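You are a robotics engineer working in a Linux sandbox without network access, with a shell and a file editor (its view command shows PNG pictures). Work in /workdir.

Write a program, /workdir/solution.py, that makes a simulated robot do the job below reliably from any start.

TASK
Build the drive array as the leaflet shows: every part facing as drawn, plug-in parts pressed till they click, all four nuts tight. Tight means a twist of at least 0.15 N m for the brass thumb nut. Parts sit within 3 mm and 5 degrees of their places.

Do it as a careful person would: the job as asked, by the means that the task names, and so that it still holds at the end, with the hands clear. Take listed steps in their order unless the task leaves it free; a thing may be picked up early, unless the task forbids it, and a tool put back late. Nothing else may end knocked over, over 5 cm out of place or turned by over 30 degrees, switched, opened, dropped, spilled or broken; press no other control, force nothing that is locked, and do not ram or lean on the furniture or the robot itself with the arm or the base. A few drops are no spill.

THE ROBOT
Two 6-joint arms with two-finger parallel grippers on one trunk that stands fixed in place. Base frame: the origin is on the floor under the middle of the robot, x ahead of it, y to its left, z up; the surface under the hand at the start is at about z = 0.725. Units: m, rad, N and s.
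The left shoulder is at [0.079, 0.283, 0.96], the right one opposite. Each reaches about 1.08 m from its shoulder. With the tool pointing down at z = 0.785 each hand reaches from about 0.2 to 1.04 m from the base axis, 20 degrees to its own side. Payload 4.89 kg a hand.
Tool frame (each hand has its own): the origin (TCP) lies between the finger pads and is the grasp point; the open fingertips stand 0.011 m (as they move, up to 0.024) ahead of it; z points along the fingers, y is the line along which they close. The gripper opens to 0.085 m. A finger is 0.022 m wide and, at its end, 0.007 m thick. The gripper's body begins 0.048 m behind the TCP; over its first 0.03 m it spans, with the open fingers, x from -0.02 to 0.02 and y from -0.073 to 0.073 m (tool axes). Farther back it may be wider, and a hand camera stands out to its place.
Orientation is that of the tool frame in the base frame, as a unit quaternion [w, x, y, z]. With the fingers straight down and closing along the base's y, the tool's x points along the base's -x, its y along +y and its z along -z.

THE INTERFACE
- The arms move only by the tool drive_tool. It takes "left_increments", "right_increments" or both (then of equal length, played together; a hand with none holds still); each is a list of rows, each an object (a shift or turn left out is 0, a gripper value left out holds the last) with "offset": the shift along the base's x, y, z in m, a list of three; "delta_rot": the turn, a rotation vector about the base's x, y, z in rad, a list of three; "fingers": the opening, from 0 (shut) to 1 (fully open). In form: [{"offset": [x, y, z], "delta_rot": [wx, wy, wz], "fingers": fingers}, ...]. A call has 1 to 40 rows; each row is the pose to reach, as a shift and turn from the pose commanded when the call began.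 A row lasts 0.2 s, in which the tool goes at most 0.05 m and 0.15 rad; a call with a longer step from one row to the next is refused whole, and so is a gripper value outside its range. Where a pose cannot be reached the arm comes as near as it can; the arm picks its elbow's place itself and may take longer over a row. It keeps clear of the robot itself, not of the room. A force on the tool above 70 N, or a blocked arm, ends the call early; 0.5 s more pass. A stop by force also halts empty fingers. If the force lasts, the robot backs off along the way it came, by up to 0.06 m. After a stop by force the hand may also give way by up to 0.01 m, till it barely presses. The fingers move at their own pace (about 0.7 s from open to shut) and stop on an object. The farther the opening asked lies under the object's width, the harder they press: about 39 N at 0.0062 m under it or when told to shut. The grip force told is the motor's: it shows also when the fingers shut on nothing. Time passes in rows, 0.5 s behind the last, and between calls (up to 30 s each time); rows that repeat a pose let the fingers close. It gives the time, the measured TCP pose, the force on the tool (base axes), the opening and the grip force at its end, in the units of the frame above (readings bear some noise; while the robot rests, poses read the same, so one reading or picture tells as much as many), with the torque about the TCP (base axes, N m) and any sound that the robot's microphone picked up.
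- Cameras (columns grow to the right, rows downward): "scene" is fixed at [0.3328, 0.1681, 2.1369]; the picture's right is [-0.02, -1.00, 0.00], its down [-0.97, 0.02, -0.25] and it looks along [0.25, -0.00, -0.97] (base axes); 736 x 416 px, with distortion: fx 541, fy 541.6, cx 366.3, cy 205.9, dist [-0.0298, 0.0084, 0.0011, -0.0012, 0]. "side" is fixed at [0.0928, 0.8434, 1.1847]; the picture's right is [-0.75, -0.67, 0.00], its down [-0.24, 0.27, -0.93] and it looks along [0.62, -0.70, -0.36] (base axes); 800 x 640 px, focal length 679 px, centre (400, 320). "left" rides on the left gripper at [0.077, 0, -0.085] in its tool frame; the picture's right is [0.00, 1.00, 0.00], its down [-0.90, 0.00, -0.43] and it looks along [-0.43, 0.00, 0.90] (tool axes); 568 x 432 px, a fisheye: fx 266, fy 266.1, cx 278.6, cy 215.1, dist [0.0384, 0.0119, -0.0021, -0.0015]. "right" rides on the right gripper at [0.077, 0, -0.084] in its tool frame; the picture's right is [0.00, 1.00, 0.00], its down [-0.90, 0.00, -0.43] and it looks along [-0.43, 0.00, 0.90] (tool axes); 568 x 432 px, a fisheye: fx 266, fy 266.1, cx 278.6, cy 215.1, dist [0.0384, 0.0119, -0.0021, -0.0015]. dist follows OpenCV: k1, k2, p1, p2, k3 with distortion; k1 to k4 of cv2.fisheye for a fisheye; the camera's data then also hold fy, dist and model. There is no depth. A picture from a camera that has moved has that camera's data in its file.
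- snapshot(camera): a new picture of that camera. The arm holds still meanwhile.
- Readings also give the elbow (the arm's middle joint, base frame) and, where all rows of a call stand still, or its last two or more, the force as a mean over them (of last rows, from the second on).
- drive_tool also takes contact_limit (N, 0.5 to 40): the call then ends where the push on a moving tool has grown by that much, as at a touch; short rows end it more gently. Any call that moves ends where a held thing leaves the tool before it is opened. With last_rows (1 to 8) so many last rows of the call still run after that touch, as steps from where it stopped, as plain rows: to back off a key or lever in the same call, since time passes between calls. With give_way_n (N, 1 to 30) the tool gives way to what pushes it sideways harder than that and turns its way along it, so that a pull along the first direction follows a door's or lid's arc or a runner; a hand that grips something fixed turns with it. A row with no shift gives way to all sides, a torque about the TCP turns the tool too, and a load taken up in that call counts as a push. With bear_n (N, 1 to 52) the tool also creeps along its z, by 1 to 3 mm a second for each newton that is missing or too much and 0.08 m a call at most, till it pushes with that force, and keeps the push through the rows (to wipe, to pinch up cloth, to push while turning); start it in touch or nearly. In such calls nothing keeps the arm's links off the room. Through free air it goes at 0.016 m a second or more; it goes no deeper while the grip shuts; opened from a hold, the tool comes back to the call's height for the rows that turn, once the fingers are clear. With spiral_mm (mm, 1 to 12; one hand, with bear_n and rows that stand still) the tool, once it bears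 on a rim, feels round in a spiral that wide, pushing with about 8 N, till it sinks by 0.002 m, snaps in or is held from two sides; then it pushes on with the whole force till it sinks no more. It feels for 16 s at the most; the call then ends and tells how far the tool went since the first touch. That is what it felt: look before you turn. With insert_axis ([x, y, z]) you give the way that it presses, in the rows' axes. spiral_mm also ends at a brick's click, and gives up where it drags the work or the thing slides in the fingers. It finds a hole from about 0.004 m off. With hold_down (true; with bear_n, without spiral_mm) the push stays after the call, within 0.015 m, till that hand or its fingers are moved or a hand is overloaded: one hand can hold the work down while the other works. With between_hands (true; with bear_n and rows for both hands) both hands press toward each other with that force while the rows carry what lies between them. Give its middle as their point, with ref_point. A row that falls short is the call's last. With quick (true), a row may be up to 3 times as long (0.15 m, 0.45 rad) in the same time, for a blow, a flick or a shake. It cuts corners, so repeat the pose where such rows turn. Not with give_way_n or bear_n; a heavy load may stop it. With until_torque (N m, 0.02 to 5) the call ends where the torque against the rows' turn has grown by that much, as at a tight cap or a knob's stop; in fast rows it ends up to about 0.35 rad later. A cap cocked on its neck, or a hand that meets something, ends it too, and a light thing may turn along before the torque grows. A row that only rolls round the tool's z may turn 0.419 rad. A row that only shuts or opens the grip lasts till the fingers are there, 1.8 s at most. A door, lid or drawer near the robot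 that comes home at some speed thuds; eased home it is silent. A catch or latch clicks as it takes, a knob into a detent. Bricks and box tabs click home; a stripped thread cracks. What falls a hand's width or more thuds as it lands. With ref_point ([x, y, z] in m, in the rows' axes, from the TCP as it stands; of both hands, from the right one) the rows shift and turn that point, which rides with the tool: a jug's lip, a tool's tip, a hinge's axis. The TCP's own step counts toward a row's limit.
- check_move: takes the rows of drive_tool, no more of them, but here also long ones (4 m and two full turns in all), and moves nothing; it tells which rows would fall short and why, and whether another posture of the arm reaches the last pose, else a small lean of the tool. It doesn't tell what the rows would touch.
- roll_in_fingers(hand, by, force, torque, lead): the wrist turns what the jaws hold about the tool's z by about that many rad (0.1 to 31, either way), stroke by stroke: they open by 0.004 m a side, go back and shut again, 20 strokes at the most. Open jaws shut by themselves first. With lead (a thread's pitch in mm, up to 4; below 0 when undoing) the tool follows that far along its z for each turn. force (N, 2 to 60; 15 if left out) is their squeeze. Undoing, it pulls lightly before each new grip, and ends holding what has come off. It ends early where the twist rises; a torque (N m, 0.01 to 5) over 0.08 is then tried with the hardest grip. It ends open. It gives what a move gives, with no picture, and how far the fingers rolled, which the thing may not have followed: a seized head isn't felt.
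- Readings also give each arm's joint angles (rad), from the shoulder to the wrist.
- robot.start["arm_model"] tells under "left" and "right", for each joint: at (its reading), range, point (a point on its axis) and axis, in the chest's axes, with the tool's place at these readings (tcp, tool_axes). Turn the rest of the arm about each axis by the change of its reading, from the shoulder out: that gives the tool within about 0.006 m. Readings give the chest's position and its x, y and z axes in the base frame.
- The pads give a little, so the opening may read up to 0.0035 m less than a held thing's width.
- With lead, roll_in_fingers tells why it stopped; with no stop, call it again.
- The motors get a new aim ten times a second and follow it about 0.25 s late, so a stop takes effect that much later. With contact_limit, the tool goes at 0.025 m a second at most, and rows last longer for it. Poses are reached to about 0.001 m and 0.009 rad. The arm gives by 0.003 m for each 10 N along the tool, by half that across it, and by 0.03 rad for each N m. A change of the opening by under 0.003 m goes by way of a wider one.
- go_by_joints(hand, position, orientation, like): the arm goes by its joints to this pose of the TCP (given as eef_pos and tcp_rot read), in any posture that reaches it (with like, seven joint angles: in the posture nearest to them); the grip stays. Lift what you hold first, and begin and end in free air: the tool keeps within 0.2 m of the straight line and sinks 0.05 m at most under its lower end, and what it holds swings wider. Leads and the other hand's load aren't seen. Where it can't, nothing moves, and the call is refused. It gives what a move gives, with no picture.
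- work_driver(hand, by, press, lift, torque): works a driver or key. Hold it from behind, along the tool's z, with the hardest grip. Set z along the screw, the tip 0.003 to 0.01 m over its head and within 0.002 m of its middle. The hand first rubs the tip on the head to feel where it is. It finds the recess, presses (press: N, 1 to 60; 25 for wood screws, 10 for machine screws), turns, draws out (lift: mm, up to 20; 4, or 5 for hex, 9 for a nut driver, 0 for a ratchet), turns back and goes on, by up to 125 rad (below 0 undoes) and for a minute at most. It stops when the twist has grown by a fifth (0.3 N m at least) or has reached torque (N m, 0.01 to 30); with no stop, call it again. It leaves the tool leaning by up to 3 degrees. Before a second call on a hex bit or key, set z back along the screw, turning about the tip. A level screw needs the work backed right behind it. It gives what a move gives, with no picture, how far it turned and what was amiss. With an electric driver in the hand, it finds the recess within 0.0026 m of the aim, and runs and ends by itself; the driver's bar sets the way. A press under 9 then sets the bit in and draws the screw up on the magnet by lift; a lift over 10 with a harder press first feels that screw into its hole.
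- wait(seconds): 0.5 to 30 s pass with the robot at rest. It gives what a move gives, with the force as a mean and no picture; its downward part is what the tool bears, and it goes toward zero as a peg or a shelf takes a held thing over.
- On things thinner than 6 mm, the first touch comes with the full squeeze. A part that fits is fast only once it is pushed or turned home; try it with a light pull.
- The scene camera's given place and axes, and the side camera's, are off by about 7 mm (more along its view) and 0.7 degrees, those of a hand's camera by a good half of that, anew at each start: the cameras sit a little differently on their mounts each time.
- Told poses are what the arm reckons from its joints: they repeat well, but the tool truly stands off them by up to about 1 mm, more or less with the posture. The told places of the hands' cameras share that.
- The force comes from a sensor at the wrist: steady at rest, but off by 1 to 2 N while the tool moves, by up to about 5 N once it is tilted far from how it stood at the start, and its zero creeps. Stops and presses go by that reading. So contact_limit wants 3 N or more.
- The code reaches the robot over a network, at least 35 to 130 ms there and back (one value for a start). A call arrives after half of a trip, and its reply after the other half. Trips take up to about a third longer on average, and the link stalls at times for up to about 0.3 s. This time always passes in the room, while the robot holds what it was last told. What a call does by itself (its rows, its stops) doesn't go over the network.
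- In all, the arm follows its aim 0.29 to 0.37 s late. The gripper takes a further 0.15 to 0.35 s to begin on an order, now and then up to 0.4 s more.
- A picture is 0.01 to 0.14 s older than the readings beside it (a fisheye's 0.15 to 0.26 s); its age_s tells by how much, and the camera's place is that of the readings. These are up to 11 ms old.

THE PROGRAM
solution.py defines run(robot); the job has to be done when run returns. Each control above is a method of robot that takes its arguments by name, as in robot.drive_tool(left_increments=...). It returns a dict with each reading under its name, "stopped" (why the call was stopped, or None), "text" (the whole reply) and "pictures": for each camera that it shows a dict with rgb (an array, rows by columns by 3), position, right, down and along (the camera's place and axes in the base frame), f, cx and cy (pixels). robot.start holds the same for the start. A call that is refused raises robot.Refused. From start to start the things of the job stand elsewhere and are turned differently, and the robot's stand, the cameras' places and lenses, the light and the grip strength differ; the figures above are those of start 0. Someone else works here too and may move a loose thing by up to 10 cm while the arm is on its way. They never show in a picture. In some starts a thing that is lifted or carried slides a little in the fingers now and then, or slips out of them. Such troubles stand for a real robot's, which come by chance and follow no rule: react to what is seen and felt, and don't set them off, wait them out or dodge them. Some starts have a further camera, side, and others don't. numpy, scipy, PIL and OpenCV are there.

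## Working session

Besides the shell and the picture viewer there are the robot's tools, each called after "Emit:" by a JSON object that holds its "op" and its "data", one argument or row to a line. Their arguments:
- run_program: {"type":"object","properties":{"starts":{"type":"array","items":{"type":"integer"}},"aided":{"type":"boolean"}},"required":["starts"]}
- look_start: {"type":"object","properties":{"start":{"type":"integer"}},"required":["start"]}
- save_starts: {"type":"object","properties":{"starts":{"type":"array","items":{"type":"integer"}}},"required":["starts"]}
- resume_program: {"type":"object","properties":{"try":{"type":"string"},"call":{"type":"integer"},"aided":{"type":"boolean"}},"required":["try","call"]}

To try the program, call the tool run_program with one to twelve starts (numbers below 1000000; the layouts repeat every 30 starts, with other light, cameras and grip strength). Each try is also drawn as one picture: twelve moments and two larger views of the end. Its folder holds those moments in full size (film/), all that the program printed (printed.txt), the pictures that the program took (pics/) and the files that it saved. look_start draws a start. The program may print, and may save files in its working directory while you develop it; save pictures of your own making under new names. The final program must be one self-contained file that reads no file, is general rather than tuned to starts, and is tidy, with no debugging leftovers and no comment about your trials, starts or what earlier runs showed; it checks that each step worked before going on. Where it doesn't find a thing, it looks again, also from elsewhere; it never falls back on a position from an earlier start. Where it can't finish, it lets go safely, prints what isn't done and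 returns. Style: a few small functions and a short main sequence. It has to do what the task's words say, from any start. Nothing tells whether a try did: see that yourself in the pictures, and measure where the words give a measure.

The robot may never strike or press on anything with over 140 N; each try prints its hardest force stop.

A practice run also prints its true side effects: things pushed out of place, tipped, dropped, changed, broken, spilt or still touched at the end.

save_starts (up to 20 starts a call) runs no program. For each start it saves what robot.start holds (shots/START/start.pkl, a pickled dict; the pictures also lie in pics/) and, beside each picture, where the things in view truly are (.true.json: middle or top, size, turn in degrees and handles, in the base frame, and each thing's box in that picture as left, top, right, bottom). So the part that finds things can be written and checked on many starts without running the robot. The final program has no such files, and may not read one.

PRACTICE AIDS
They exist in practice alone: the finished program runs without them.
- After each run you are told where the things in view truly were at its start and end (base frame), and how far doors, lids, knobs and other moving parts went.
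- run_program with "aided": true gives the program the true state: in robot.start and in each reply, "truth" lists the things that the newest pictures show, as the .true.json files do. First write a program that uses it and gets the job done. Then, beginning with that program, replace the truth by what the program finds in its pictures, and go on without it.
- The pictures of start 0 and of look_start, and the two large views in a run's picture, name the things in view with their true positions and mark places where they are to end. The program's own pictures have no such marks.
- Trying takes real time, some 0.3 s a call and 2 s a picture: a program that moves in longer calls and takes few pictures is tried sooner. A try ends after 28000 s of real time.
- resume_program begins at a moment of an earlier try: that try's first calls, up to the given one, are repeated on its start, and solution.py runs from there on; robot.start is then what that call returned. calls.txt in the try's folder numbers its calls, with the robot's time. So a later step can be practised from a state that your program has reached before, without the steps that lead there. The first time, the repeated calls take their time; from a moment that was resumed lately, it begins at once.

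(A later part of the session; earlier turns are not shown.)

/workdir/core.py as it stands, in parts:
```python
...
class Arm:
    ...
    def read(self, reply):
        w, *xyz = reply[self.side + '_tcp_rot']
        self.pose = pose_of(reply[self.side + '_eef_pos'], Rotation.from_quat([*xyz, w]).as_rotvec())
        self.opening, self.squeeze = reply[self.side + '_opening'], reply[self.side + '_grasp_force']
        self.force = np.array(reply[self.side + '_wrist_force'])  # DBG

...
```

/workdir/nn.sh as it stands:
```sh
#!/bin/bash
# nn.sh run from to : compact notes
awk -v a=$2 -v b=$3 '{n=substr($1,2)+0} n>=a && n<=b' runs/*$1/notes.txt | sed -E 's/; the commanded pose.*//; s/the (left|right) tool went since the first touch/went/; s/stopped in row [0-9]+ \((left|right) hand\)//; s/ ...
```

Emit:
{"op": "run_program", "data": {
  "starts": [211,212,213,214,217,219,223,224,226,229,234,238]
}}

```text
start 211: the program ran to its end; ended at 311 s after 107 calls; force stops 0; side effects: none; picture: runs/017_start211/film.png
truly, at the start (base frame, m): cooling fan middle [0.675, -0.27, 0.755], turned -158.0 degrees; cooling fan middle [0.83, -0.272, 0.755], turned 24.0 degrees; dust filter middle [0.902, -0.124, 0.761], turned -90.0 degrees; top plate middle [0.814, 0.454, 0.739], turned 9.0 degrees; backup battery middle [0.672, 0.188, 0.735], turned 10.0 degrees; memory module middle [0.787, -0.083, 0.748], turned -90.0 degrees; memory module middle [0.786, -0.165, 0.748], turned -90.0 degrees; copper heat sink middle [0.622, 0.13, 0.737], turned -21.0 degrees; boot stick middle [0.822, -0.166, 0.753], turned -90.0 degrees; controller card middle [0.82, -0.086, 0.76], turned -90.0 degrees; array drive middle [0.637, -0.115, 0.783], turned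 -72.0 degrees; array drive middle [0.646, -0.142, 0.783], turned -72.0 degrees; array drive middle [0.654, -0.169, 0.783], turned -72.0 degrees; array drive middle [0.663, -0.195, 0.783], turned -72.0 degrees; brass thumb nut middle [0.677, 0.246, 0.732], turned 61.0 degrees; brass thumb nut middle [0.655, 0.408, 0.732], turned -13.0 degrees
truly, at the end (base frame, m): cooling fan middle [0.675, -0.27, 0.755], turned -158.0 degrees; cooling fan middle [0.83, -0.272, 0.755], turned 24.0 degrees; dust filter middle [0.902, -0.124, 0.761], turned -90.0 degrees; top plate middle [0.814, 0.454, 0.739], turned 9.0 degrees; backup battery middle [0.714, -0.102, 0.735], turned -90.0 degrees; memory module middle [0.787, -0.083, 0.748], turned -90.0 degrees; memory module middle [0.786, -0.165, 0.748], turned -90.0 degrees; copper heat sink middle [0.622, 0.13, 0.737], turned -21.0 degrees; boot stick middle [0.822, -0.166, 0.753], turned -90.0 degrees; controller card middle [0.82, -0.086, 0.76], turned -90.0 degrees; array drive middle [0.637, -0.115, 0.783], turned -72.0 degrees; array drive middle [0.646, -0.142, 0.783], turned -72.0 degrees; array drive middle [0.654, -0.169, 0.783], turned -72.0 degrees; array drive middle [0.663, -0.195, 0.783], turned -72.0 degrees; brass thumb nut middle [0.677, 0.246, 0.732], turned 61.0 degrees; brass thumb nut middle [0.655, 0.408, 0.732], turned -13.0 degrees
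Trouble: the battery cannot be brought to its seat.
Trouble: the battery cannot be brought to its seat.
Trouble: the battery cannot be brought to its seat.
Trouble: the battery cannot be brought to its seat.
Not fitted: battery, memory module, memory module, heat sink, boot stick, controller card, fan, fan, dust filter, drive, drive, drive, drive, top plate, nut, nut, nut, nut
cpu 179.71976742400003

start 212: the program ran to its end; ended at 1894 s after 480 calls; force stops 0; side effects: none; picture: runs/017_start212/film.png
truly, at the start (base frame, m): cooling fan middle [0.722, -0.236, 0.747], turned -95.0 degrees; cooling fan middle [1.007, -0.213, 0.755], turned -97.0 degrees; dust filter middle [0.894, -0.217, 0.761], turned -90.0 degrees; top plate middle [0.818, 0.327, 0.739], turned -3.0 degrees; backup battery middle [0.688, -0.061, 0.735], turned 33.0 degrees; memory module middle [0.777, -0.176, 0.748], turned -90.0 degrees; memory module middle [0.778, -0.258, 0.748], turned -90.0 degrees; copper heat sink middle [0.607, 0.2, 0.737], turned 155.0 degrees; boot stick middle [0.814, -0.259, 0.753], turned -90.0 degrees; controller card middle [0.811, -0.179, 0.76], turned -90.0 degrees; array drive middle [0.646, -0.138, 0.783], turned -83.0 degrees; array drive middle [0.649, -0.166, 0.783], turned -83.0 degrees; array drive middle [0.653, -0.194, 0.783], turned -83.0 degrees; array drive middle [0.656, -0.221, 0.783], turned -83.0 degrees; brass thumb nut middle [0.643, 0.122, 0.732], turned 19.0 degrees; brass thumb nut middle [0.702, 0.154, 0.732], turned 36.0 degrees
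truly, at the end (base frame, m): cooling fan middle [0.851, 0.1, 0.779], turned -88.0 degrees; cooling fan middle [0.854, 0.031, 0.779], turned -87.0 degrees; dust filter middle [0.737, 0.068, 0.777], turned -88.0 degrees; top plate middle [0.803, 0.033, 0.875], turned -88.0 degrees; memory module middle [0.801, -0.032, 0.766], turned -88.0 degrees; memory module middle [0.78, -0.033, 0.766], turned -88.0 degrees; copper heat sink middle [0.834, -0.033, 0.763], turned -88.0 degrees; boot stick middle [0.737, -0.034, 0.77], turned -88.0 degrees; controller card middle [0.756, -0.033, 0.778], turned -88.0 degrees; array drive middle [0.789, 0.114, 0.803], turned -88.0 degrees; array drive middle [0.79, 0.086, 0.803], turned -88.0 degrees; array drive middle [0.791, 0.058, 0.803], turned -88.0 degrees; array drive middle [0.792, 0.03, 0.803], turned -88.0 degrees; brass thumb nut middle [0.737, -0.076, 0.871], turned -82.0 degrees; brass thumb nut middle [0.729, 0.136, 0.871], turned 98.0 degrees; brass thumb nut middle [0.871, 0.141, 0.871], turned 153.0 degrees
Trouble: the fan needs another grip.
Trouble: the fan needs another grip.
cpu 330.387050483

start 213: the program ran to its end; ended at 1727 s after 459 calls; force stops 0; side effects: none; picture: runs/017_start213/film.png
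truly, at the start (base frame, m): cooling fan middle [0.875, -0.003, 0.755], turned 7.0 degrees; cooling fan middle [0.951, -0.136, 0.755], turned -104.0 degrees; dust filter middle [0.9, -0.1, 0.761], turned -90.0 degrees; top plate middle [0.758, 0.458, 0.739], turned -92.0 degrees; backup battery middle [0.671, 0.233, 0.735], turned 50.0 degrees; memory module middle [0.784, -0.059, 0.748], turned -90.0 degrees; memory module middle [0.784, -0.141, 0.748], turned -90.0 degrees; copper heat sink middle [0.625, 0.127, 0.737], turned 170.0 degrees; boot stick middle [0.82, -0.142, 0.753], turned -90.0 degrees; controller card middle [0.818, -0.062, 0.76], turned -90.0 degrees; array drive middle [0.694, -0.1, 0.783], turned -107.0 degrees; array drive middle [0.686, -0.127, 0.783], turned -107.0 degrees; array drive middle [0.677, -0.154, 0.783], turned -107.0 degrees; array drive middle [0.669, -0.181, 0.783], turned -107.0 degrees; brass thumb nut middle [0.702, 0.291, 0.732], turned 123.0 degrees; brass thumb nut middle [0.695, 0.129, 0.732], turned -41.0 degrees
truly, at the end (base frame, m): cooling fan middle [0.858, 0.237, 0.779], turned -92.0 degrees; cooling fan middle [0.855, 0.168, 0.779], turned -92.0 degrees; dust filter middle [0.741, 0.214, 0.777], turned -92.0 degrees; top plate middle [0.806, 0.174, 0.875], turned 88.0 degrees; backup battery middle [0.867, 0.105, 0.759], turned -92.0 degrees; memory module middle [0.798, 0.11, 0.766], turned -92.0 degrees; memory module middle [0.777, 0.11, 0.766], turned -92.0 degrees; copper heat sink middle [0.831, 0.106, 0.763], turned 88.0 degrees; boot stick middle [0.734, 0.112, 0.771], turned -93.0 degrees; controller card middle [0.752, 0.111, 0.778], turned -92.0 degrees; array drive middle [0.796, 0.256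, 0.803], turned -92.0 degrees; array drive middle [0.795, 0.228, 0.803], turned -92.0 degrees; array drive middle [0.794, 0.2, 0.803], turned -92.0 degrees; array drive middle [0.793, 0.172, 0.803], turned -93.0 degrees; brass thumb nut middle [0.738, 0.282, 0.871], turned 33.0 degrees; brass thumb nut middle [0.872, 0.065, 0.871], turned -134.0 degrees
Trouble: the nut was not where it had been.
cpu 325.960639696

start 214: the program ran to its end; ended at 1634 s after 410 calls; force stops 0; side effects: none; picture: runs/017_start214/film.png
truly, at the start (base frame, m): cooling fan middle [0.428, -0.797, 0.755], turned 29.0 degrees; cooling fan middle [0.503, -0.886, 0.755], turned -126.0 degrees; dust filter middle [0.601, -0.742, 0.761], turned -135.0 degrees; top plate middle [0.902, -0.301, 0.739], turned -151.0 degrees; backup battery middle [0.558, -0.47, 0.735], turned 9.0 degrees; memory module middle [0.548, -0.631, 0.748], turned -135.0 degrees; memory module middle [0.49, -0.689, 0.748], turned -135.0 degrees; copper heat sink middle [0.595, -0.363, 0.737], turned 21.0 degrees; boot stick middle [0.515, -0.716, 0.753], turned -135.0 degrees; controller card middle [0.57, -0.657, 0.76], turned -135.0 degrees; array drive middle [0.464, -0.542, 0.783], turned -116.0 degrees; array drive middle [0.452, -0.567, 0.783], turned -116.0 degrees; array drive middle [0.44, -0.592, 0.783], turned -116.0 degrees; array drive middle [0.427, -0.617, 0.783], turned -116.0 degrees; brass thumb nut middle [0.714, -0.264, 0.732], turned -50.0 degrees; brass thumb nut middle [0.789, -0.196, 0.732], turned -17.0 degrees
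truly, at the end (base frame, m): cooling fan middle [0.751, -0.543, 0.779], turned -135.0 degrees; cooling fan middle [0.8, -0.494, 0.779], turned -134.0 degrees; dust filter middle [0.698, -0.432, 0.777], turned -135.0 degrees; top plate middle [0.718, -0.505, 0.875], turned -135.0 degrees; backup battery middle [0.716, -0.597, 0.759], turned -135.0 degrees; memory module middle [0.669, -0.546, 0.766], turned -135.0 degrees; memory module middle [0.654, -0.532, 0.766], turned -135.0 degrees; copper heat sink middle [0.691, -0.571, 0.763], turned 45.0 degrees; boot stick middle [0.624, -0.501, 0.77], turned -135.0 degrees; controller card middle [0.636, -0.514, 0.778], turned -135.0 degrees; array drive middle [0.767, -0.438, 0.803], turned -135.0 degrees; array drive middle [0.747, -0.458, 0.803], turned -135.0 degrees; array drive middle [0.727, -0.478, 0.803], turned -135.0 degrees; array drive middle [0.708, -0.498, 0.803], turned -135.0 degrees; brass thumb nut middle [0.693, -0.63, 0.871], turned 171.0 degrees; brass thumb nut middle [0.843, -0.48, 0.871], turned -93.0 degrees
Trouble: the memory module slipped out of the fingers.
cpu 297.337722897

start 217: the program ran to its end; ended at 1688 s after 438 calls; force stops 0; side effects: none; picture: runs/017_start217/film.png
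truly, at the start (base frame, m): cooling fan middle [0.985, -0.132, 0.755], turned -80.0 degrees; cooling fan middle [0.805, -0.265, 0.755], turned -101.0 degrees; dust filter middle [0.9, -0.1, 0.761], turned -90.0 degrees; top plate middle [0.772, 0.414, 0.739], turned -6.0 degrees; backup battery middle [0.599, -0.124, 0.735], turned 79.0 degrees; memory module middle [0.784, -0.059, 0.748], turned -90.0 degrees; memory module middle [0.784, -0.141, 0.748], turned -90.0 degrees; copper heat sink middle [0.684, 0.139, 0.737], turned 59.0 degrees; boot stick middle [0.82, -0.142, 0.753], turned -90.0 degrees; controller card middle [0.818, -0.062, 0.76], turned -90.0 degrees; array drive middle [0.678, -0.024, 0.783], turned -75.0 degrees; array drive middle [0.685, -0.051, 0.783], turned -75.0 degrees; array drive middle [0.692, -0.078, 0.783], turned -75.0 degrees; array drive middle [0.699, -0.105, 0.783], turned -75.0 degrees; brass thumb nut middle [0.61, 0.36, 0.732], turned -31.0 degrees; brass thumb nut middle [0.764, 0.579, 0.732], turned -150.0 degrees
truly, at the end (base frame, m): cooling fan middle [0.854, 0.165, 0.779], turned -94.0 degrees; cooling fan middle [0.858, 0.234, 0.779], turned -93.0 degrees; dust filter middle [0.741, 0.213, 0.777], turned -93.0 degrees; top plate middle [0.805, 0.171, 0.875], turned -93.0 degrees; backup battery middle [0.864, 0.102, 0.759], turned -93.0 degrees; memory module middle [0.775, 0.109, 0.766], turned -93.0 degrees; memory module middle [0.795, 0.107, 0.766], turned -93.0 degrees; copper heat sink middle [0.828, 0.104, 0.763], turned 87.0 degrees; boot stick middle [0.732, 0.111, 0.771], turned -94.0 degrees; controller card middle [0.75, 0.11, 0.778], turned -93.0 degrees; array drive middle [0.797, 0.254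, 0.803], turned -93.0 degrees; array drive middle [0.795, 0.226, 0.803], turned -93.0 degrees; array drive middle [0.794, 0.198, 0.803], turned -93.0 degrees; array drive middle [0.792, 0.17, 0.803], turned -93.0 degrees; brass thumb nut middle [0.881, 0.273, 0.871], turned -102.0 degrees; brass thumb nut middle [0.869, 0.061, 0.871], turned 131.0 degrees
cpu 312.891458054

start 219: the program ran to its end; ended at 1804 s after 485 calls; force stops 0; side effects: none; picture: runs/017_start219/film.png
truly, at the start (base frame, m): cooling fan middle [1.058, -0.218, 0.755], turned -166.0 degrees; cooling fan middle [0.638, -0.298, 0.755], turned -126.0 degrees; dust filter middle [0.9, -0.2, 0.761], turned -90.0 degrees; top plate middle [0.762, 0.369, 0.739], turned 2.0 degrees; backup battery middle [0.665, -0.014, 0.735], turned 100.0 degrees; memory module middle [0.784, -0.159, 0.748], turned -90.0 degrees; memory module middle [0.784, -0.241, 0.748], turned -90.0 degrees; copper heat sink middle [0.682, 0.15, 0.737], turned 103.0 degrees; boot stick middle [0.82, -0.242, 0.753], turned -90.0 degrees; controller card middle [0.818, -0.162, 0.76], turned -90.0 degrees; array drive middle [0.705, -0.105, 0.783], turned -91.0 degrees; array drive middle [0.704, -0.133, 0.783], turned -91.0 degrees; array drive middle [0.704, -0.161, 0.783], turned -91.0 degrees; array drive middle [0.703, -0.189, 0.783], turned -91.0 degrees; brass thumb nut middle [0.773, 0.201, 0.732], turned 64.0 degrees; brass thumb nut middle [0.696, 0.095, 0.732], turned 37.0 degrees
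truly, at the end (base frame, m): cooling fan middle [0.834, 0.057, 0.779], turned -90.0 degrees; cooling fan middle [0.834, 0.126, 0.779], turned -89.0 degrees; dust filter middle [0.718, 0.097, 0.777], turned -90.0 degrees; top plate middle [0.785, 0.061, 0.875], turned -90.0 degrees; backup battery middle [0.849, -0.006, 0.759], turned -90.0 degrees; memory module middle [0.759, -0.004, 0.767], turned -90.0 degrees; memory module middle [0.78, -0.004, 0.766], turned -90.0 degrees; copper heat sink middle [0.813, -0.006, 0.763], turned 90.0 degrees; boot stick middle [0.716, -0.005, 0.769], turned -88.0 degrees; controller card middle [0.734, -0.004, 0.778], turned -90.0 degrees; array drive middle [0.772, 0.142, 0.803], turned -90.0 degrees; array drive middle [0.772, 0.114, 0.803], turned -90.0 degrees; array drive middle [0.772, 0.086, 0.803], turned -90.0 degrees; array drive middle [0.772, 0.058, 0.803], turned -89.0 degrees; brass thumb nut middle [0.712, 0.165, 0.871], turned -27.0 degrees; brass thumb nut middle [0.854, 0.166, 0.871], turned -38.0 degrees
Trouble: the heat sink slipped out of the fingers.
cpu 316.97015841200005

start 223: the program ran to its end; ended at 1722 s after 439 calls; force stops 0; side effects: none; picture: runs/017_start223/film.png
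truly, at the start (base frame, m): cooling fan middle [0.669, -0.232, 0.755], turned -60.0 degrees; cooling fan middle [0.95, -0.286, 0.755], turned 97.0 degrees; dust filter middle [0.91, -0.133, 0.761], turned -92.0 degrees; top plate middle [0.825, 0.345, 0.739], turned 0.0 degrees; backup battery middle [0.678, 0.1, 0.735], turned -5.0 degrees; memory module middle [0.795, -0.089, 0.748], turned -92.0 degrees; memory module middle [0.793, -0.171, 0.748], turned -92.0 degrees; copper heat sink middle [0.605, 0.306, 0.737], turned 126.0 degrees; boot stick middle [0.828, -0.173, 0.753], turned -92.0 degrees; controller card middle [0.828, -0.093, 0.76], turned -92.0 degrees; array drive middle [0.689, -0.062, 0.783], turned -83.0 degrees; array drive middle [0.692, -0.089, 0.783], turned -83.0 degrees; array drive middle [0.696, -0.117, 0.783], turned -83.0 degrees; array drive middle [0.7, -0.145, 0.783], turned -83.0 degrees; brass thumb nut middle [0.712, 0.472, 0.732], turned -134.0 degrees; brass thumb nut middle [0.67, 0.224, 0.732], turned -137.0 degrees
truly, at the end (base frame, m): cooling fan middle [0.823, 0.168, 0.779], turned -89.0 degrees; cooling fan middle [0.824, 0.098, 0.779], turned -89.0 degrees; dust filter middle [0.708, 0.138, 0.777], turned -89.0 degrees; top plate middle [0.774, 0.101, 0.875], turned -90.0 degrees; backup battery middle [0.839, 0.036, 0.759], turned -89.0 degrees; memory module middle [0.77, 0.037, 0.766], turned -89.0 degrees; memory module middle [0.749, 0.037, 0.766], turned -89.0 degrees; copper heat sink middle [0.803, 0.036, 0.763], turned 91.0 degrees; boot stick middle [0.706, 0.036, 0.769], turned -89.0 degrees; controller card middle [0.724, 0.036, 0.778], turned -89.0 degrees; array drive middle [0.761, 0.183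, 0.803], turned -89.0 degrees; array drive middle [0.761, 0.155, 0.803], turned -89.0 degrees; array drive middle [0.762, 0.127, 0.803], turned -89.0 degrees; array drive middle [0.762, 0.099, 0.803], turned -89.0 degrees; brass thumb nut middle [0.844, 0.208, 0.871], turned 162.0 degrees; brass thumb nut middle [0.702, 0.206, 0.871], turned -8.0 degrees
cpu 297.531723969

start 224: the program ran to its end; ended at 1827 s after 501 calls; force stops 0; side effects: none; picture: runs/017_start224/film.png
truly, at the start (base frame, m): cooling fan middle [0.974, -0.192, 0.755], turned -8.0 degrees; cooling fan middle [0.743, -0.114, 0.755], turned 86.0 degrees; dust filter middle [0.9, -0.1, 0.761], turned -90.0 degrees; top plate middle [0.825, 0.395, 0.739], turned 0.0 degrees; backup battery middle [0.669, 0.017, 0.735], turned 2.0 degrees; memory module middle [0.784, -0.059, 0.748], turned -90.0 degrees; memory module middle [0.784, -0.141, 0.748], turned -90.0 degrees; copper heat sink middle [0.651, 0.337, 0.737], turned 167.0 degrees; boot stick middle [0.82, -0.142, 0.753], turned -90.0 degrees; controller card middle [0.818, -0.062, 0.76], turned -90.0 degrees; array drive middle [0.644, -0.083, 0.783], turned -82.0 degrees; array drive middle [0.648, -0.111, 0.783], turned -82.0 degrees; array drive middle [0.651, -0.139, 0.783], turned -82.0 degrees; array drive middle [0.655, -0.167, 0.783], turned -82.0 degrees; brass thumb nut middle [0.695, 0.153, 0.732], turned 81.0 degrees; brass thumb nut middle [0.921, 0.226, 0.732], turned 103.0 degrees
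truly, at the end (base frame, m): cooling fan middle [0.824, 0.157, 0.779], turned -90.0 degrees; cooling fan middle [0.824, 0.226, 0.779], turned -90.0 degrees; dust filter middle [0.708, 0.197, 0.777], turned -90.0 degrees; top plate middle [0.775, 0.159, 0.875], turned -90.0 degrees; backup battery middle [0.838, 0.094, 0.759], turned -90.0 degrees; memory module middle [0.77, 0.095, 0.766], turned -90.0 degrees; memory module middle [0.749, 0.095, 0.766], turned -90.0 degrees; copper heat sink middle [0.802, 0.094, 0.763], turned -90.0 degrees; boot stick middle [0.705, 0.095, 0.77], turned -90.0 degrees; controller card middle [0.724, 0.095, 0.778], turned -90.0 degrees; array drive middle [0.762, 0.241, 0.803], turned -90.0 degrees; array drive middle [0.762, 0.213, 0.803], turned -90.0 degrees; array drive middle [0.762, 0.185, 0.803], turned -90.0 degrees; array drive middle [0.762, 0.157, 0.803], turned -90.0 degrees; brass thumb nut middle [0.845, 0.266, 0.871], turned -145.0 degrees; brass thumb nut middle [0.846, 0.054, 0.871], turned -167.0 degrees
Trouble: the nut was not where it had been.
cpu 323.446886876

start 226: the program ran to its end; ended at 1913 s after 511 calls; force stops 0; side effects: none; picture: runs/017_start226/film.png
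truly, at the start (base frame, m): cooling fan middle [1.076, -0.231, 0.755], turned -26.0 degrees; cooling fan middle [0.712, -0.274, 0.755], turned 160.0 degrees; dust filter middle [0.953, -0.229, 0.761], turned -96.0 degrees; top plate middle [0.806, 0.283, 0.739], turned -8.0 degrees; backup battery middle [0.647, 0.192, 0.735], turned 88.0 degrees; memory module middle [0.842, -0.175, 0.748], turned -96.0 degrees; memory module middle [0.833, -0.257, 0.748], turned -96.0 degrees; copper heat sink middle [0.725, 0.137, 0.737], turned 55.0 degrees; boot stick middle [0.868, -0.262, 0.753], turned -96.0 degrees; controller card middle [0.875, -0.182, 0.76], turned -96.0 degrees; array drive middle [0.686, -0.099, 0.783], turned -87.0 degrees; array drive middle [0.688, -0.127, 0.783], turned -87.0 degrees; array drive middle [0.689, -0.155, 0.783], turned -87.0 degrees; array drive middle [0.69, -0.183, 0.783], turned -87.0 degrees; brass thumb nut middle [0.65, 0.33, 0.732], turned 43.0 degrees; brass thumb nut middle [0.814, 0.457, 0.732], turned 62.0 degrees
truly, at the end (base frame, m): cooling fan middle [0.847, 0.048, 0.779], turned -90.0 degrees; cooling fan middle [0.846, 0.117, 0.779], turned -90.0 degrees; dust filter middle [0.731, 0.089, 0.777], turned -90.0 degrees; top plate middle [0.797, 0.051, 0.875], turned -90.0 degrees; backup battery middle [0.861, -0.015, 0.759], turned -90.0 degrees; memory module middle [0.792, -0.013, 0.766], turned -90.0 degrees; memory module middle [0.771, -0.014, 0.766], turned -90.0 degrees; copper heat sink middle [0.825, -0.015, 0.763], turned -90.0 degrees; boot stick middle [0.728, -0.014, 0.769], turned -90.0 degrees; controller card middle [0.747, -0.014, 0.778], turned -90.0 degrees; array drive middle [0.784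, 0.133, 0.803], turned -89.0 degrees; array drive middle [0.784, 0.105, 0.803], turned -90.0 degrees; array drive middle [0.785, 0.077, 0.803], turned -90.0 degrees; array drive middle [0.785, 0.049, 0.803], turned -89.0 degrees; brass thumb nut middle [0.726, -0.056, 0.871], turned -115.0 degrees; brass thumb nut middle [0.867, 0.157, 0.871], turned -21.0 degrees
Trouble: the fan does not go in.
cpu 331.135302687

start 229: the program ran to its end; ended at 1697 s after 450 calls; force stops 0; side effects: none; picture: runs/017_start229/film.png
truly, at the start (base frame, m): cooling fan middle [0.877, -0.326, 0.755], turned -21.0 degrees; cooling fan middle [0.684, -0.063, 0.755], turned 35.0 degrees; dust filter middle [0.954, -0.169, 0.761], turned -84.0 degrees; top plate middle [0.845, 0.303, 0.739], turned -1.0 degrees; backup battery middle [0.772, -0.131, 0.735], turned -81.0 degrees; memory module middle [0.834, -0.14, 0.748], turned -84.0 degrees; memory module middle [0.842, -0.221, 0.748], turned -84.0 degrees; copper heat sink middle [0.716, 0.042, 0.737], turned -21.0 degrees; boot stick middle [0.878, -0.219, 0.753], turned -84.0 degrees; controller card middle [0.868, -0.139, 0.76], turned -84.0 degrees; array drive middle [0.738, -0.205, 0.783], turned -86.0 degrees; array drive middle [0.74, -0.233, 0.783], turned -86.0 degrees; array drive middle [0.742, -0.261, 0.783], turned -86.0 degrees; array drive middle [0.744, -0.289, 0.783], turned -86.0 degrees; brass thumb nut middle [0.652, 0.21, 0.732], turned -5.0 degrees; brass thumb nut middle [0.714, 0.148, 0.732], turned 22.0 degrees
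truly, at the end (base frame, m): cooling fan middle [0.846, 0.049, 0.779], turned -89.0 degrees; cooling fan middle [0.846, 0.118, 0.779], turned -90.0 degrees; dust filter middle [0.73, 0.088, 0.777], turned -89.0 degrees; top plate middle [0.797, 0.051, 0.875], turned -90.0 degrees; backup battery middle [0.86, -0.015, 0.759], turned -89.0 degrees; memory module middle [0.792, -0.013, 0.767], turned -90.0 degrees; memory module middle [0.77, -0.013, 0.766], turned -90.0 degrees; copper heat sink middle [0.824, -0.015, 0.763], turned 90.0 degrees; boot stick middle [0.727, -0.014, 0.77], turned -90.0 degrees; controller card middle [0.746, -0.014, 0.778], turned -90.0 degrees; array drive middle [0.783, 0.133, 0.803], turned -89.0 degrees; array drive middle [0.784, 0.105, 0.803], turned -90.0 degrees; array drive middle [0.784, 0.077, 0.803], turned -89.0 degrees; array drive middle [0.784, 0.049, 0.803], turned -89.0 degrees; brass thumb nut middle [0.726, -0.056, 0.871], turned -45.0 degrees; brass thumb nut middle [0.724, 0.156, 0.871], turned -84.0 degrees
cpu 297.15460805500004

start 234: the program ran to its end; ended at 1617 s after 399 calls; force stops 0; side effects: none; picture: runs/017_start234/film.png
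truly, at the start (base frame, m): cooling fan middle [0.984, -0.073, 0.755], turned 160.0 degrees; cooling fan middle [0.732, 0.037, 0.755], turned -98.0 degrees; dust filter middle [0.9, 0.0, 0.761], turned -90.0 degrees; top plate middle [0.818, 0.479, 0.739], turned 3.0 degrees; backup battery middle [0.609, 0.268, 0.735], turned 107.0 degrees; memory module middle [0.784, 0.041, 0.748], turned -90.0 degrees; memory module middle [0.784, -0.041, 0.748], turned -90.0 degrees; copper heat sink middle [0.636, 0.51, 0.737], turned -14.0 degrees; boot stick middle [0.82, -0.042, 0.753], turned -90.0 degrees; controller card middle [0.818, 0.038, 0.76], turned -90.0 degrees; array drive middle [0.656, 0.186, 0.783], turned -95.0 degrees; array drive middle [0.653, 0.158, 0.783], turned -95.0 degrees; array drive middle [0.651, 0.13, 0.783], turned -95.0 degrees; array drive middle [0.649, 0.102, 0.783], turned -95.0 degrees; brass thumb nut middle [0.621, 0.419, 0.732], turned 68.0 degrees; brass thumb nut middle [0.668, 0.381, 0.732], turned -176.0 degrees
truly, at the end (base frame, m): cooling fan middle [0.865, 0.247, 0.779], turned -90.0 degrees; cooling fan middle [0.865, 0.316, 0.779], turned -90.0 degrees; dust filter middle [0.749, 0.288, 0.777], turned -90.0 degrees; top plate middle [0.816, 0.251, 0.875], turned -90.0 degrees; backup battery middle [0.879, 0.184, 0.759], turned -90.0 degrees; memory module middle [0.81, 0.186, 0.766], turned -90.0 degrees; memory module middle [0.789, 0.186, 0.766], turned -90.0 degrees; copper heat sink middle [0.843, 0.184, 0.763], turned -91.0 degrees; boot stick middle [0.746, 0.186, 0.77], turned -89.0 degrees; controller card middle [0.764, 0.186, 0.778], turned -90.0 degrees; array drive middle [0.803, 0.332, 0.803],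 turned -90.0 degrees; array drive middle [0.803, 0.304, 0.803], turned -90.0 degrees; array drive middle [0.803, 0.276, 0.803], turned -90.0 degrees; array drive middle [0.803, 0.248, 0.803], turned -90.0 degrees; brass thumb nut middle [0.886, 0.356, 0.871], turned 4.0 degrees; brass thumb nut middle [0.886, 0.144, 0.871], turned 154.0 degrees
cpu 353.27462169399996

start 238: the program ran to its end; ended at 1806 s after 505 calls; force stops 0; side effects: none; picture: runs/017_start238/film.png
truly, at the start (base frame, m): cooling fan middle [0.929, -0.224, 0.763], turned -10.0 degrees; cooling fan middle [1.084, -0.207, 0.755], turned 94.0 degrees; dust filter middle [0.989, -0.141, 0.761], turned -87.0 degrees; top plate middle [0.925, 0.345, 0.739], turned 0.0 degrees; backup battery middle [0.717, 0.224, 0.735], turned 128.0 degrees; memory module middle [0.871, -0.107, 0.748], turned -87.0 degrees; memory module middle [0.876, -0.189, 0.748], turned -87.0 degrees; copper heat sink middle [0.788, 0.217, 0.737], turned -144.0 degrees; boot stick middle [0.912, -0.187, 0.753], turned -87.0 degrees; controller card middle [0.905, -0.108, 0.76], turned -87.0 degrees; array drive middle [0.735, -0.081, 0.783], turned -89.0 degrees; array drive middle [0.735, -0.109, 0.783], turned -89.0 degrees; array drive middle [0.736, -0.137, 0.783], turned -89.0 degrees; array drive middle [0.736, -0.165, 0.783], turned -89.0 degrees; brass thumb nut middle [0.861, 0.465, 0.732], turned 45.0 degrees; brass thumb nut middle [0.768, 0.49, 0.732], turned -178.0 degrees
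truly, at the end (base frame, m): cooling fan middle [0.833, 0.147, 0.779], turned -90.0 degrees; cooling fan middle [0.834, 0.078, 0.779], turned -89.0 degrees; dust filter middle [0.718, 0.117, 0.777], turned -89.0 degrees; top plate middle [0.783, 0.08, 0.875], turned -89.0 degrees; backup battery middle [0.849, 0.015, 0.759], turned -89.0 degrees; memory module middle [0.78, 0.016, 0.766], turned -89.0 degrees; memory module middle [0.759, 0.016, 0.766], turned -90.0 degrees; copper heat sink middle [0.813, 0.014, 0.763], turned 91.0 degrees; boot stick middle [0.716, 0.015, 0.769], turned -88.0 degrees; controller card middle [0.734, 0.016, 0.778], turned -89.0 degrees; array drive middle [0.772, 0.134, 0.803], turned -89.0 degrees; array drive middle [0.771, 0.162, 0.803], turned -89.0 degrees; array drive middle [0.772, 0.106, 0.803], turned -89.0 degrees; array drive middle [0.772, 0.078, 0.803], turned -89.0 degrees; brass thumb nut middle [0.854, 0.187, 0.871], turned -21.0 degrees; brass thumb nut middle [0.714, -0.027, 0.871], turned 44.0 degrees
cpu 324.956419991
```

```bash
cd /workdir; cat > ck.py <<'E'
import re,glob,sys
for f in sorted(glob.glob(f'runs/{sys.argv[1]}_*/notes.txt')):
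    T=open(f).read(); parts=re.split(r"#\d+ ===== ",T)[1:]; o=''; last={}
    for p in parts: last[p.split(')')[0]]=last.get(p.split(')')[0],'')+p
    for k,p in last.items():
        kind=k.split("'")[1]
        if kind=='nut': o+=' n'+('T' if 'torque asked for' in p else '**')+str(round(sum(map(float,re.findall(r'rolled rel.*fingers rolled: ([\d.]+)',p)))))
        elif kind in('battery','memory module','heat sink','boot stick','controller card','drive'): o+=' '+kind[:2]+('c' if 'snap' in p else '**')
        else: o+=' '+kind[:2]
    print(f[5:17],o)
E
python ck.py 017; ./nn.sh 017_start211 0 110 170 | grep -v 'in hand'
```

```text
017_start211 
017_start212  bac mec mec hec boc coc fa fa du drc drc drc drc to nT36 nT36 nT36 nT37
017_start213  bac mec mec hec boc coc fa fa du drc drc drc drc to nT37 nT37 nT37 nT37
017_start214  bac mec mec hec boc coc fa fa du drc drc drc drc to nT37 nT37 nT37 nT36
017_start217  bac mec mec hec boc coc fa fa du drc drc drc drc to nT37 nT37 nT37 nT37
017_start219  bac mec mec hec boc coc fa fa du drc drc drc drc to nT37 nT37 nT37 nT37
017_start223  bac mec mec hec boc coc fa fa du drc drc drc drc to nT37 nT36 nT36 nT37
017_start224  bac mec mec hec boc coc fa fa du drc drc drc drc to nT37 nT37 nT37 nT37
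017_start226  bac mec mec hec boc co** fa fa du drc drc drc drc to nT36 nT37 nT37 nT37
017_start229  bac mec mec hec boc coc fa fa du drc drc drc drc to nT37 nT37 nT37 nT37
017_start234  bac mec mec hec boc coc fa fa du drc drc drc drc to nT36 nT37 nT36 nT36
017_start238  bac mec mec hec boc coc fa fa du drc drc drc drc to nT36 nT37 nT37 nT37
#5 first look at base base [809.8 100.7 725. ][-89.5 0. 0. ] 33,63 0.265
#18 calibrated base [814.3 99.2 725. ][-89.9 0. 0. ] [0. 7.6 -5.3][0.2 -0.3 -0.1]
#21 first look at base base [809.1 99.8 725. ][-89.8 0. 0. ] 69,70 0.578
#34 calibrated base [815.5 99.3 725. ][-90.1 0. 0. ] [0.1 6. 1.7][0.2 -0.1 -0. ]
#47 leaflet [45.1 200.7 127.5][0. 0. 58.2]
#47 found tray [841.7 -125.8 725. ][-90.5 0. 0. ] 
#47 found rack [650.2 -155.5 725. ][-72.8 0. 0. ] 
#47 found top plate [814.5 454. 725. ][8.7 0. 0. ] 
#47 found heat sink [621.7 129.5 725. ][159. 0. 0.] 
#47 found battery [671.3 189. 725. ][9.3 0. 0. ] 
#47 found fan [831.5 -274. 725. ][22.4 0. -0. ] 
#47 found fan [674.6 -272.1 725. ][-157.4 -0. 0. ] 
#47 found nut [615.5 -47.2 725.1][30. 0. 0.] 
#47 found nut [677. 245.9 725.1][5.6 0. 0. ] 
#47 found nut [656.1 408.7 725.1][5.6 0. 0. ] 
#47 found nut [611.4 294.9 725.1][30. 0. 0.] 
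#47 slide base [815.5 99.3 725. ][-90.1 0. 0. ] [-0.04 0. 0. ]
#47 clear battery [671.3 189. 725. ][9.3 0. 0. ] [715.2 -100.6 725. ][-90. 0. 0.]
#49 locate battery [671.5 188.6 725. ][9.4 0. 0. ] 88,86 0.82 by [0.1 -0.5 0. ][0.1 0. 0. ]
#51 locate battery [671.8 188.6 725. ][9.3 0. 0. ] 86,85 0.76 by [0.4 -0. 0. ][-0.1 0. 0. ]
#53 shut [659.4 186.8 759.9][-170.8 11.3 -179.8] F [0.3 0. 0.8] open 18.0 grip 24.1 
#56 over rel [-0.3 -0.2 38.9][-0.1 0.3 0.2] F [-0.5 -0.4 0.7] open 18.0 grip 23.4 
#57 touch rel [0.2 0.2 -0. ][-0. 0.1 -0.2] F [0.1 -0.6 1.7] open 18.0 grip 24.0 CONTACT17
#59 found battery [715.2 -100.6 725. ][-90. 0. 0.] 
#61 locate base [815.8 100.2 725. ][-90.1 0. 0. ] 79,65 0.64 by [-0.9 0.4 0. ][-0.1 0. 0. ]
#63 locate base [816. 99.9 725. ][-90.2 0. 0. ] 75,68 0.58 by [0.4 0.2 0. ][-0. 0. 0.]
#65 shut [769.5 111.7 801.4][9.000e+01 -1.000e-01 -1.796e+02] F [-2.3 -0.4 0.6] open 8.0 grip 23.6 
#66 slid [733.8 112.6 802.1][9.030e+01 -1.000e-01 1.794e+02] F [12.5 0.7 0.3] open 8.0 grip 23.9 
#67 slid [729.8 111.9 802.3][90.4 -0.3 -179.8] F [13.7 2.9 0.6] open 8.0 grip 23.2 
#70 locate base [776.2 100.1 725. ][-89.7 0. 0. ] 77,64 0.61 by [-0.1 -0.2 0. ][0.4 0. 0. ]
#77 locate tray [842.5 -124.9 725. ][-90.6 0. 0. ] 65,83 0.62 by [-0.9 0.7 0. ][-0.1 0. 0. ]
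#77 locate rack [650.3 -156. 725. ][-72.7 0. 0. ] 57,67 0.51 by [0.5 -0.1 0. ][0.1 0. 0. ]
#77 locate nut [615.2 -46.5 725.1][30. 0. 0.] 82,52 0.66 by [0.1 0.7 0. ][0. 0. 0.]
#77 locate battery [714.5 -101.2 725. ][-90.2 0. 0. ] 82,76 0.8 by [0.5 -0.7 0. ][-0.2 0. 0. ]
#77 Trouble: the battery cannot be brought to its seat
#86 locate tray [842.8 -125. 725. ][-90.6 0. 0. ] 66,83 0.62 by [0.1 0.3 0. ][-0. 0. 0.]
#86 locate rack [649.4 -154.7 725. ][-72.3 0. 0. ] 52,62 0.39 by [-1.5 -0.4 0. ][0.4 0. 0. ]
#86 locate nut [615.7 -47. 725.1][30. 0. 0.] 96,65 0.8 by [0.3 -0.7 0. ][0. 0. 0.]
#86 locate battery [714.3 -101.4 725. ][-90.2 0. 0. ] 89,77 0.75 by [0.3 -0.2 0. ][-0. 0. 0.]
#86 Trouble: the battery cannot be brought to its seat
#95 locate tray [842.8 -124.9 725. ][-90.5 0. 0. ] 65,83 0.62 by [-0.1 0. 0. ][0. 0. 0.]
#95 locate rack [650.2 -155.8 725. ][-72.6 0. 0. ] 49,67 0.43 by [1.3 0.3 0. ][-0.3 0. 0. ]
#95 locate nut [615.4 -46.9 725.1][30. 0. 0.] 92,62 0.73 by [-0.3 0.2 0. ][0. 0. 0.]
#95 locate battery [714.2 -101.4 725. ][-89.7 0. 0. ] 92,78 0.83 by [-0.1 -0.2 0. ][0.5 0. 0. ]
#95 Trouble: the battery cannot be brought to its seat
#104 locate tray [842.9 -125.2 725. ][-90.5 0. 0. ] 66,79 0.6 by [0.3 0.1 0. ][-0. 0. 0.]
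#104 locate rack [649.8 -154.8 725. ][-72.5 0. 0. ] 56,62 0.39 by [-1.1 -0. 0. ][0.1 0. 0. ]
#104 locate nut [615.1 -46.2 725.1][30. 0. 0.] 84,59 0.44 by [0.1 0.8 0. ][0. 0. 0.]
#104 locate battery [714.1 -101.4 725. ][-90.8 0. 0. ] 91,77 0.82 by [0.1 -0. 0. ][-1.1 0. 0. ]
#104 Trouble: the battery cannot be brought to its seat
```

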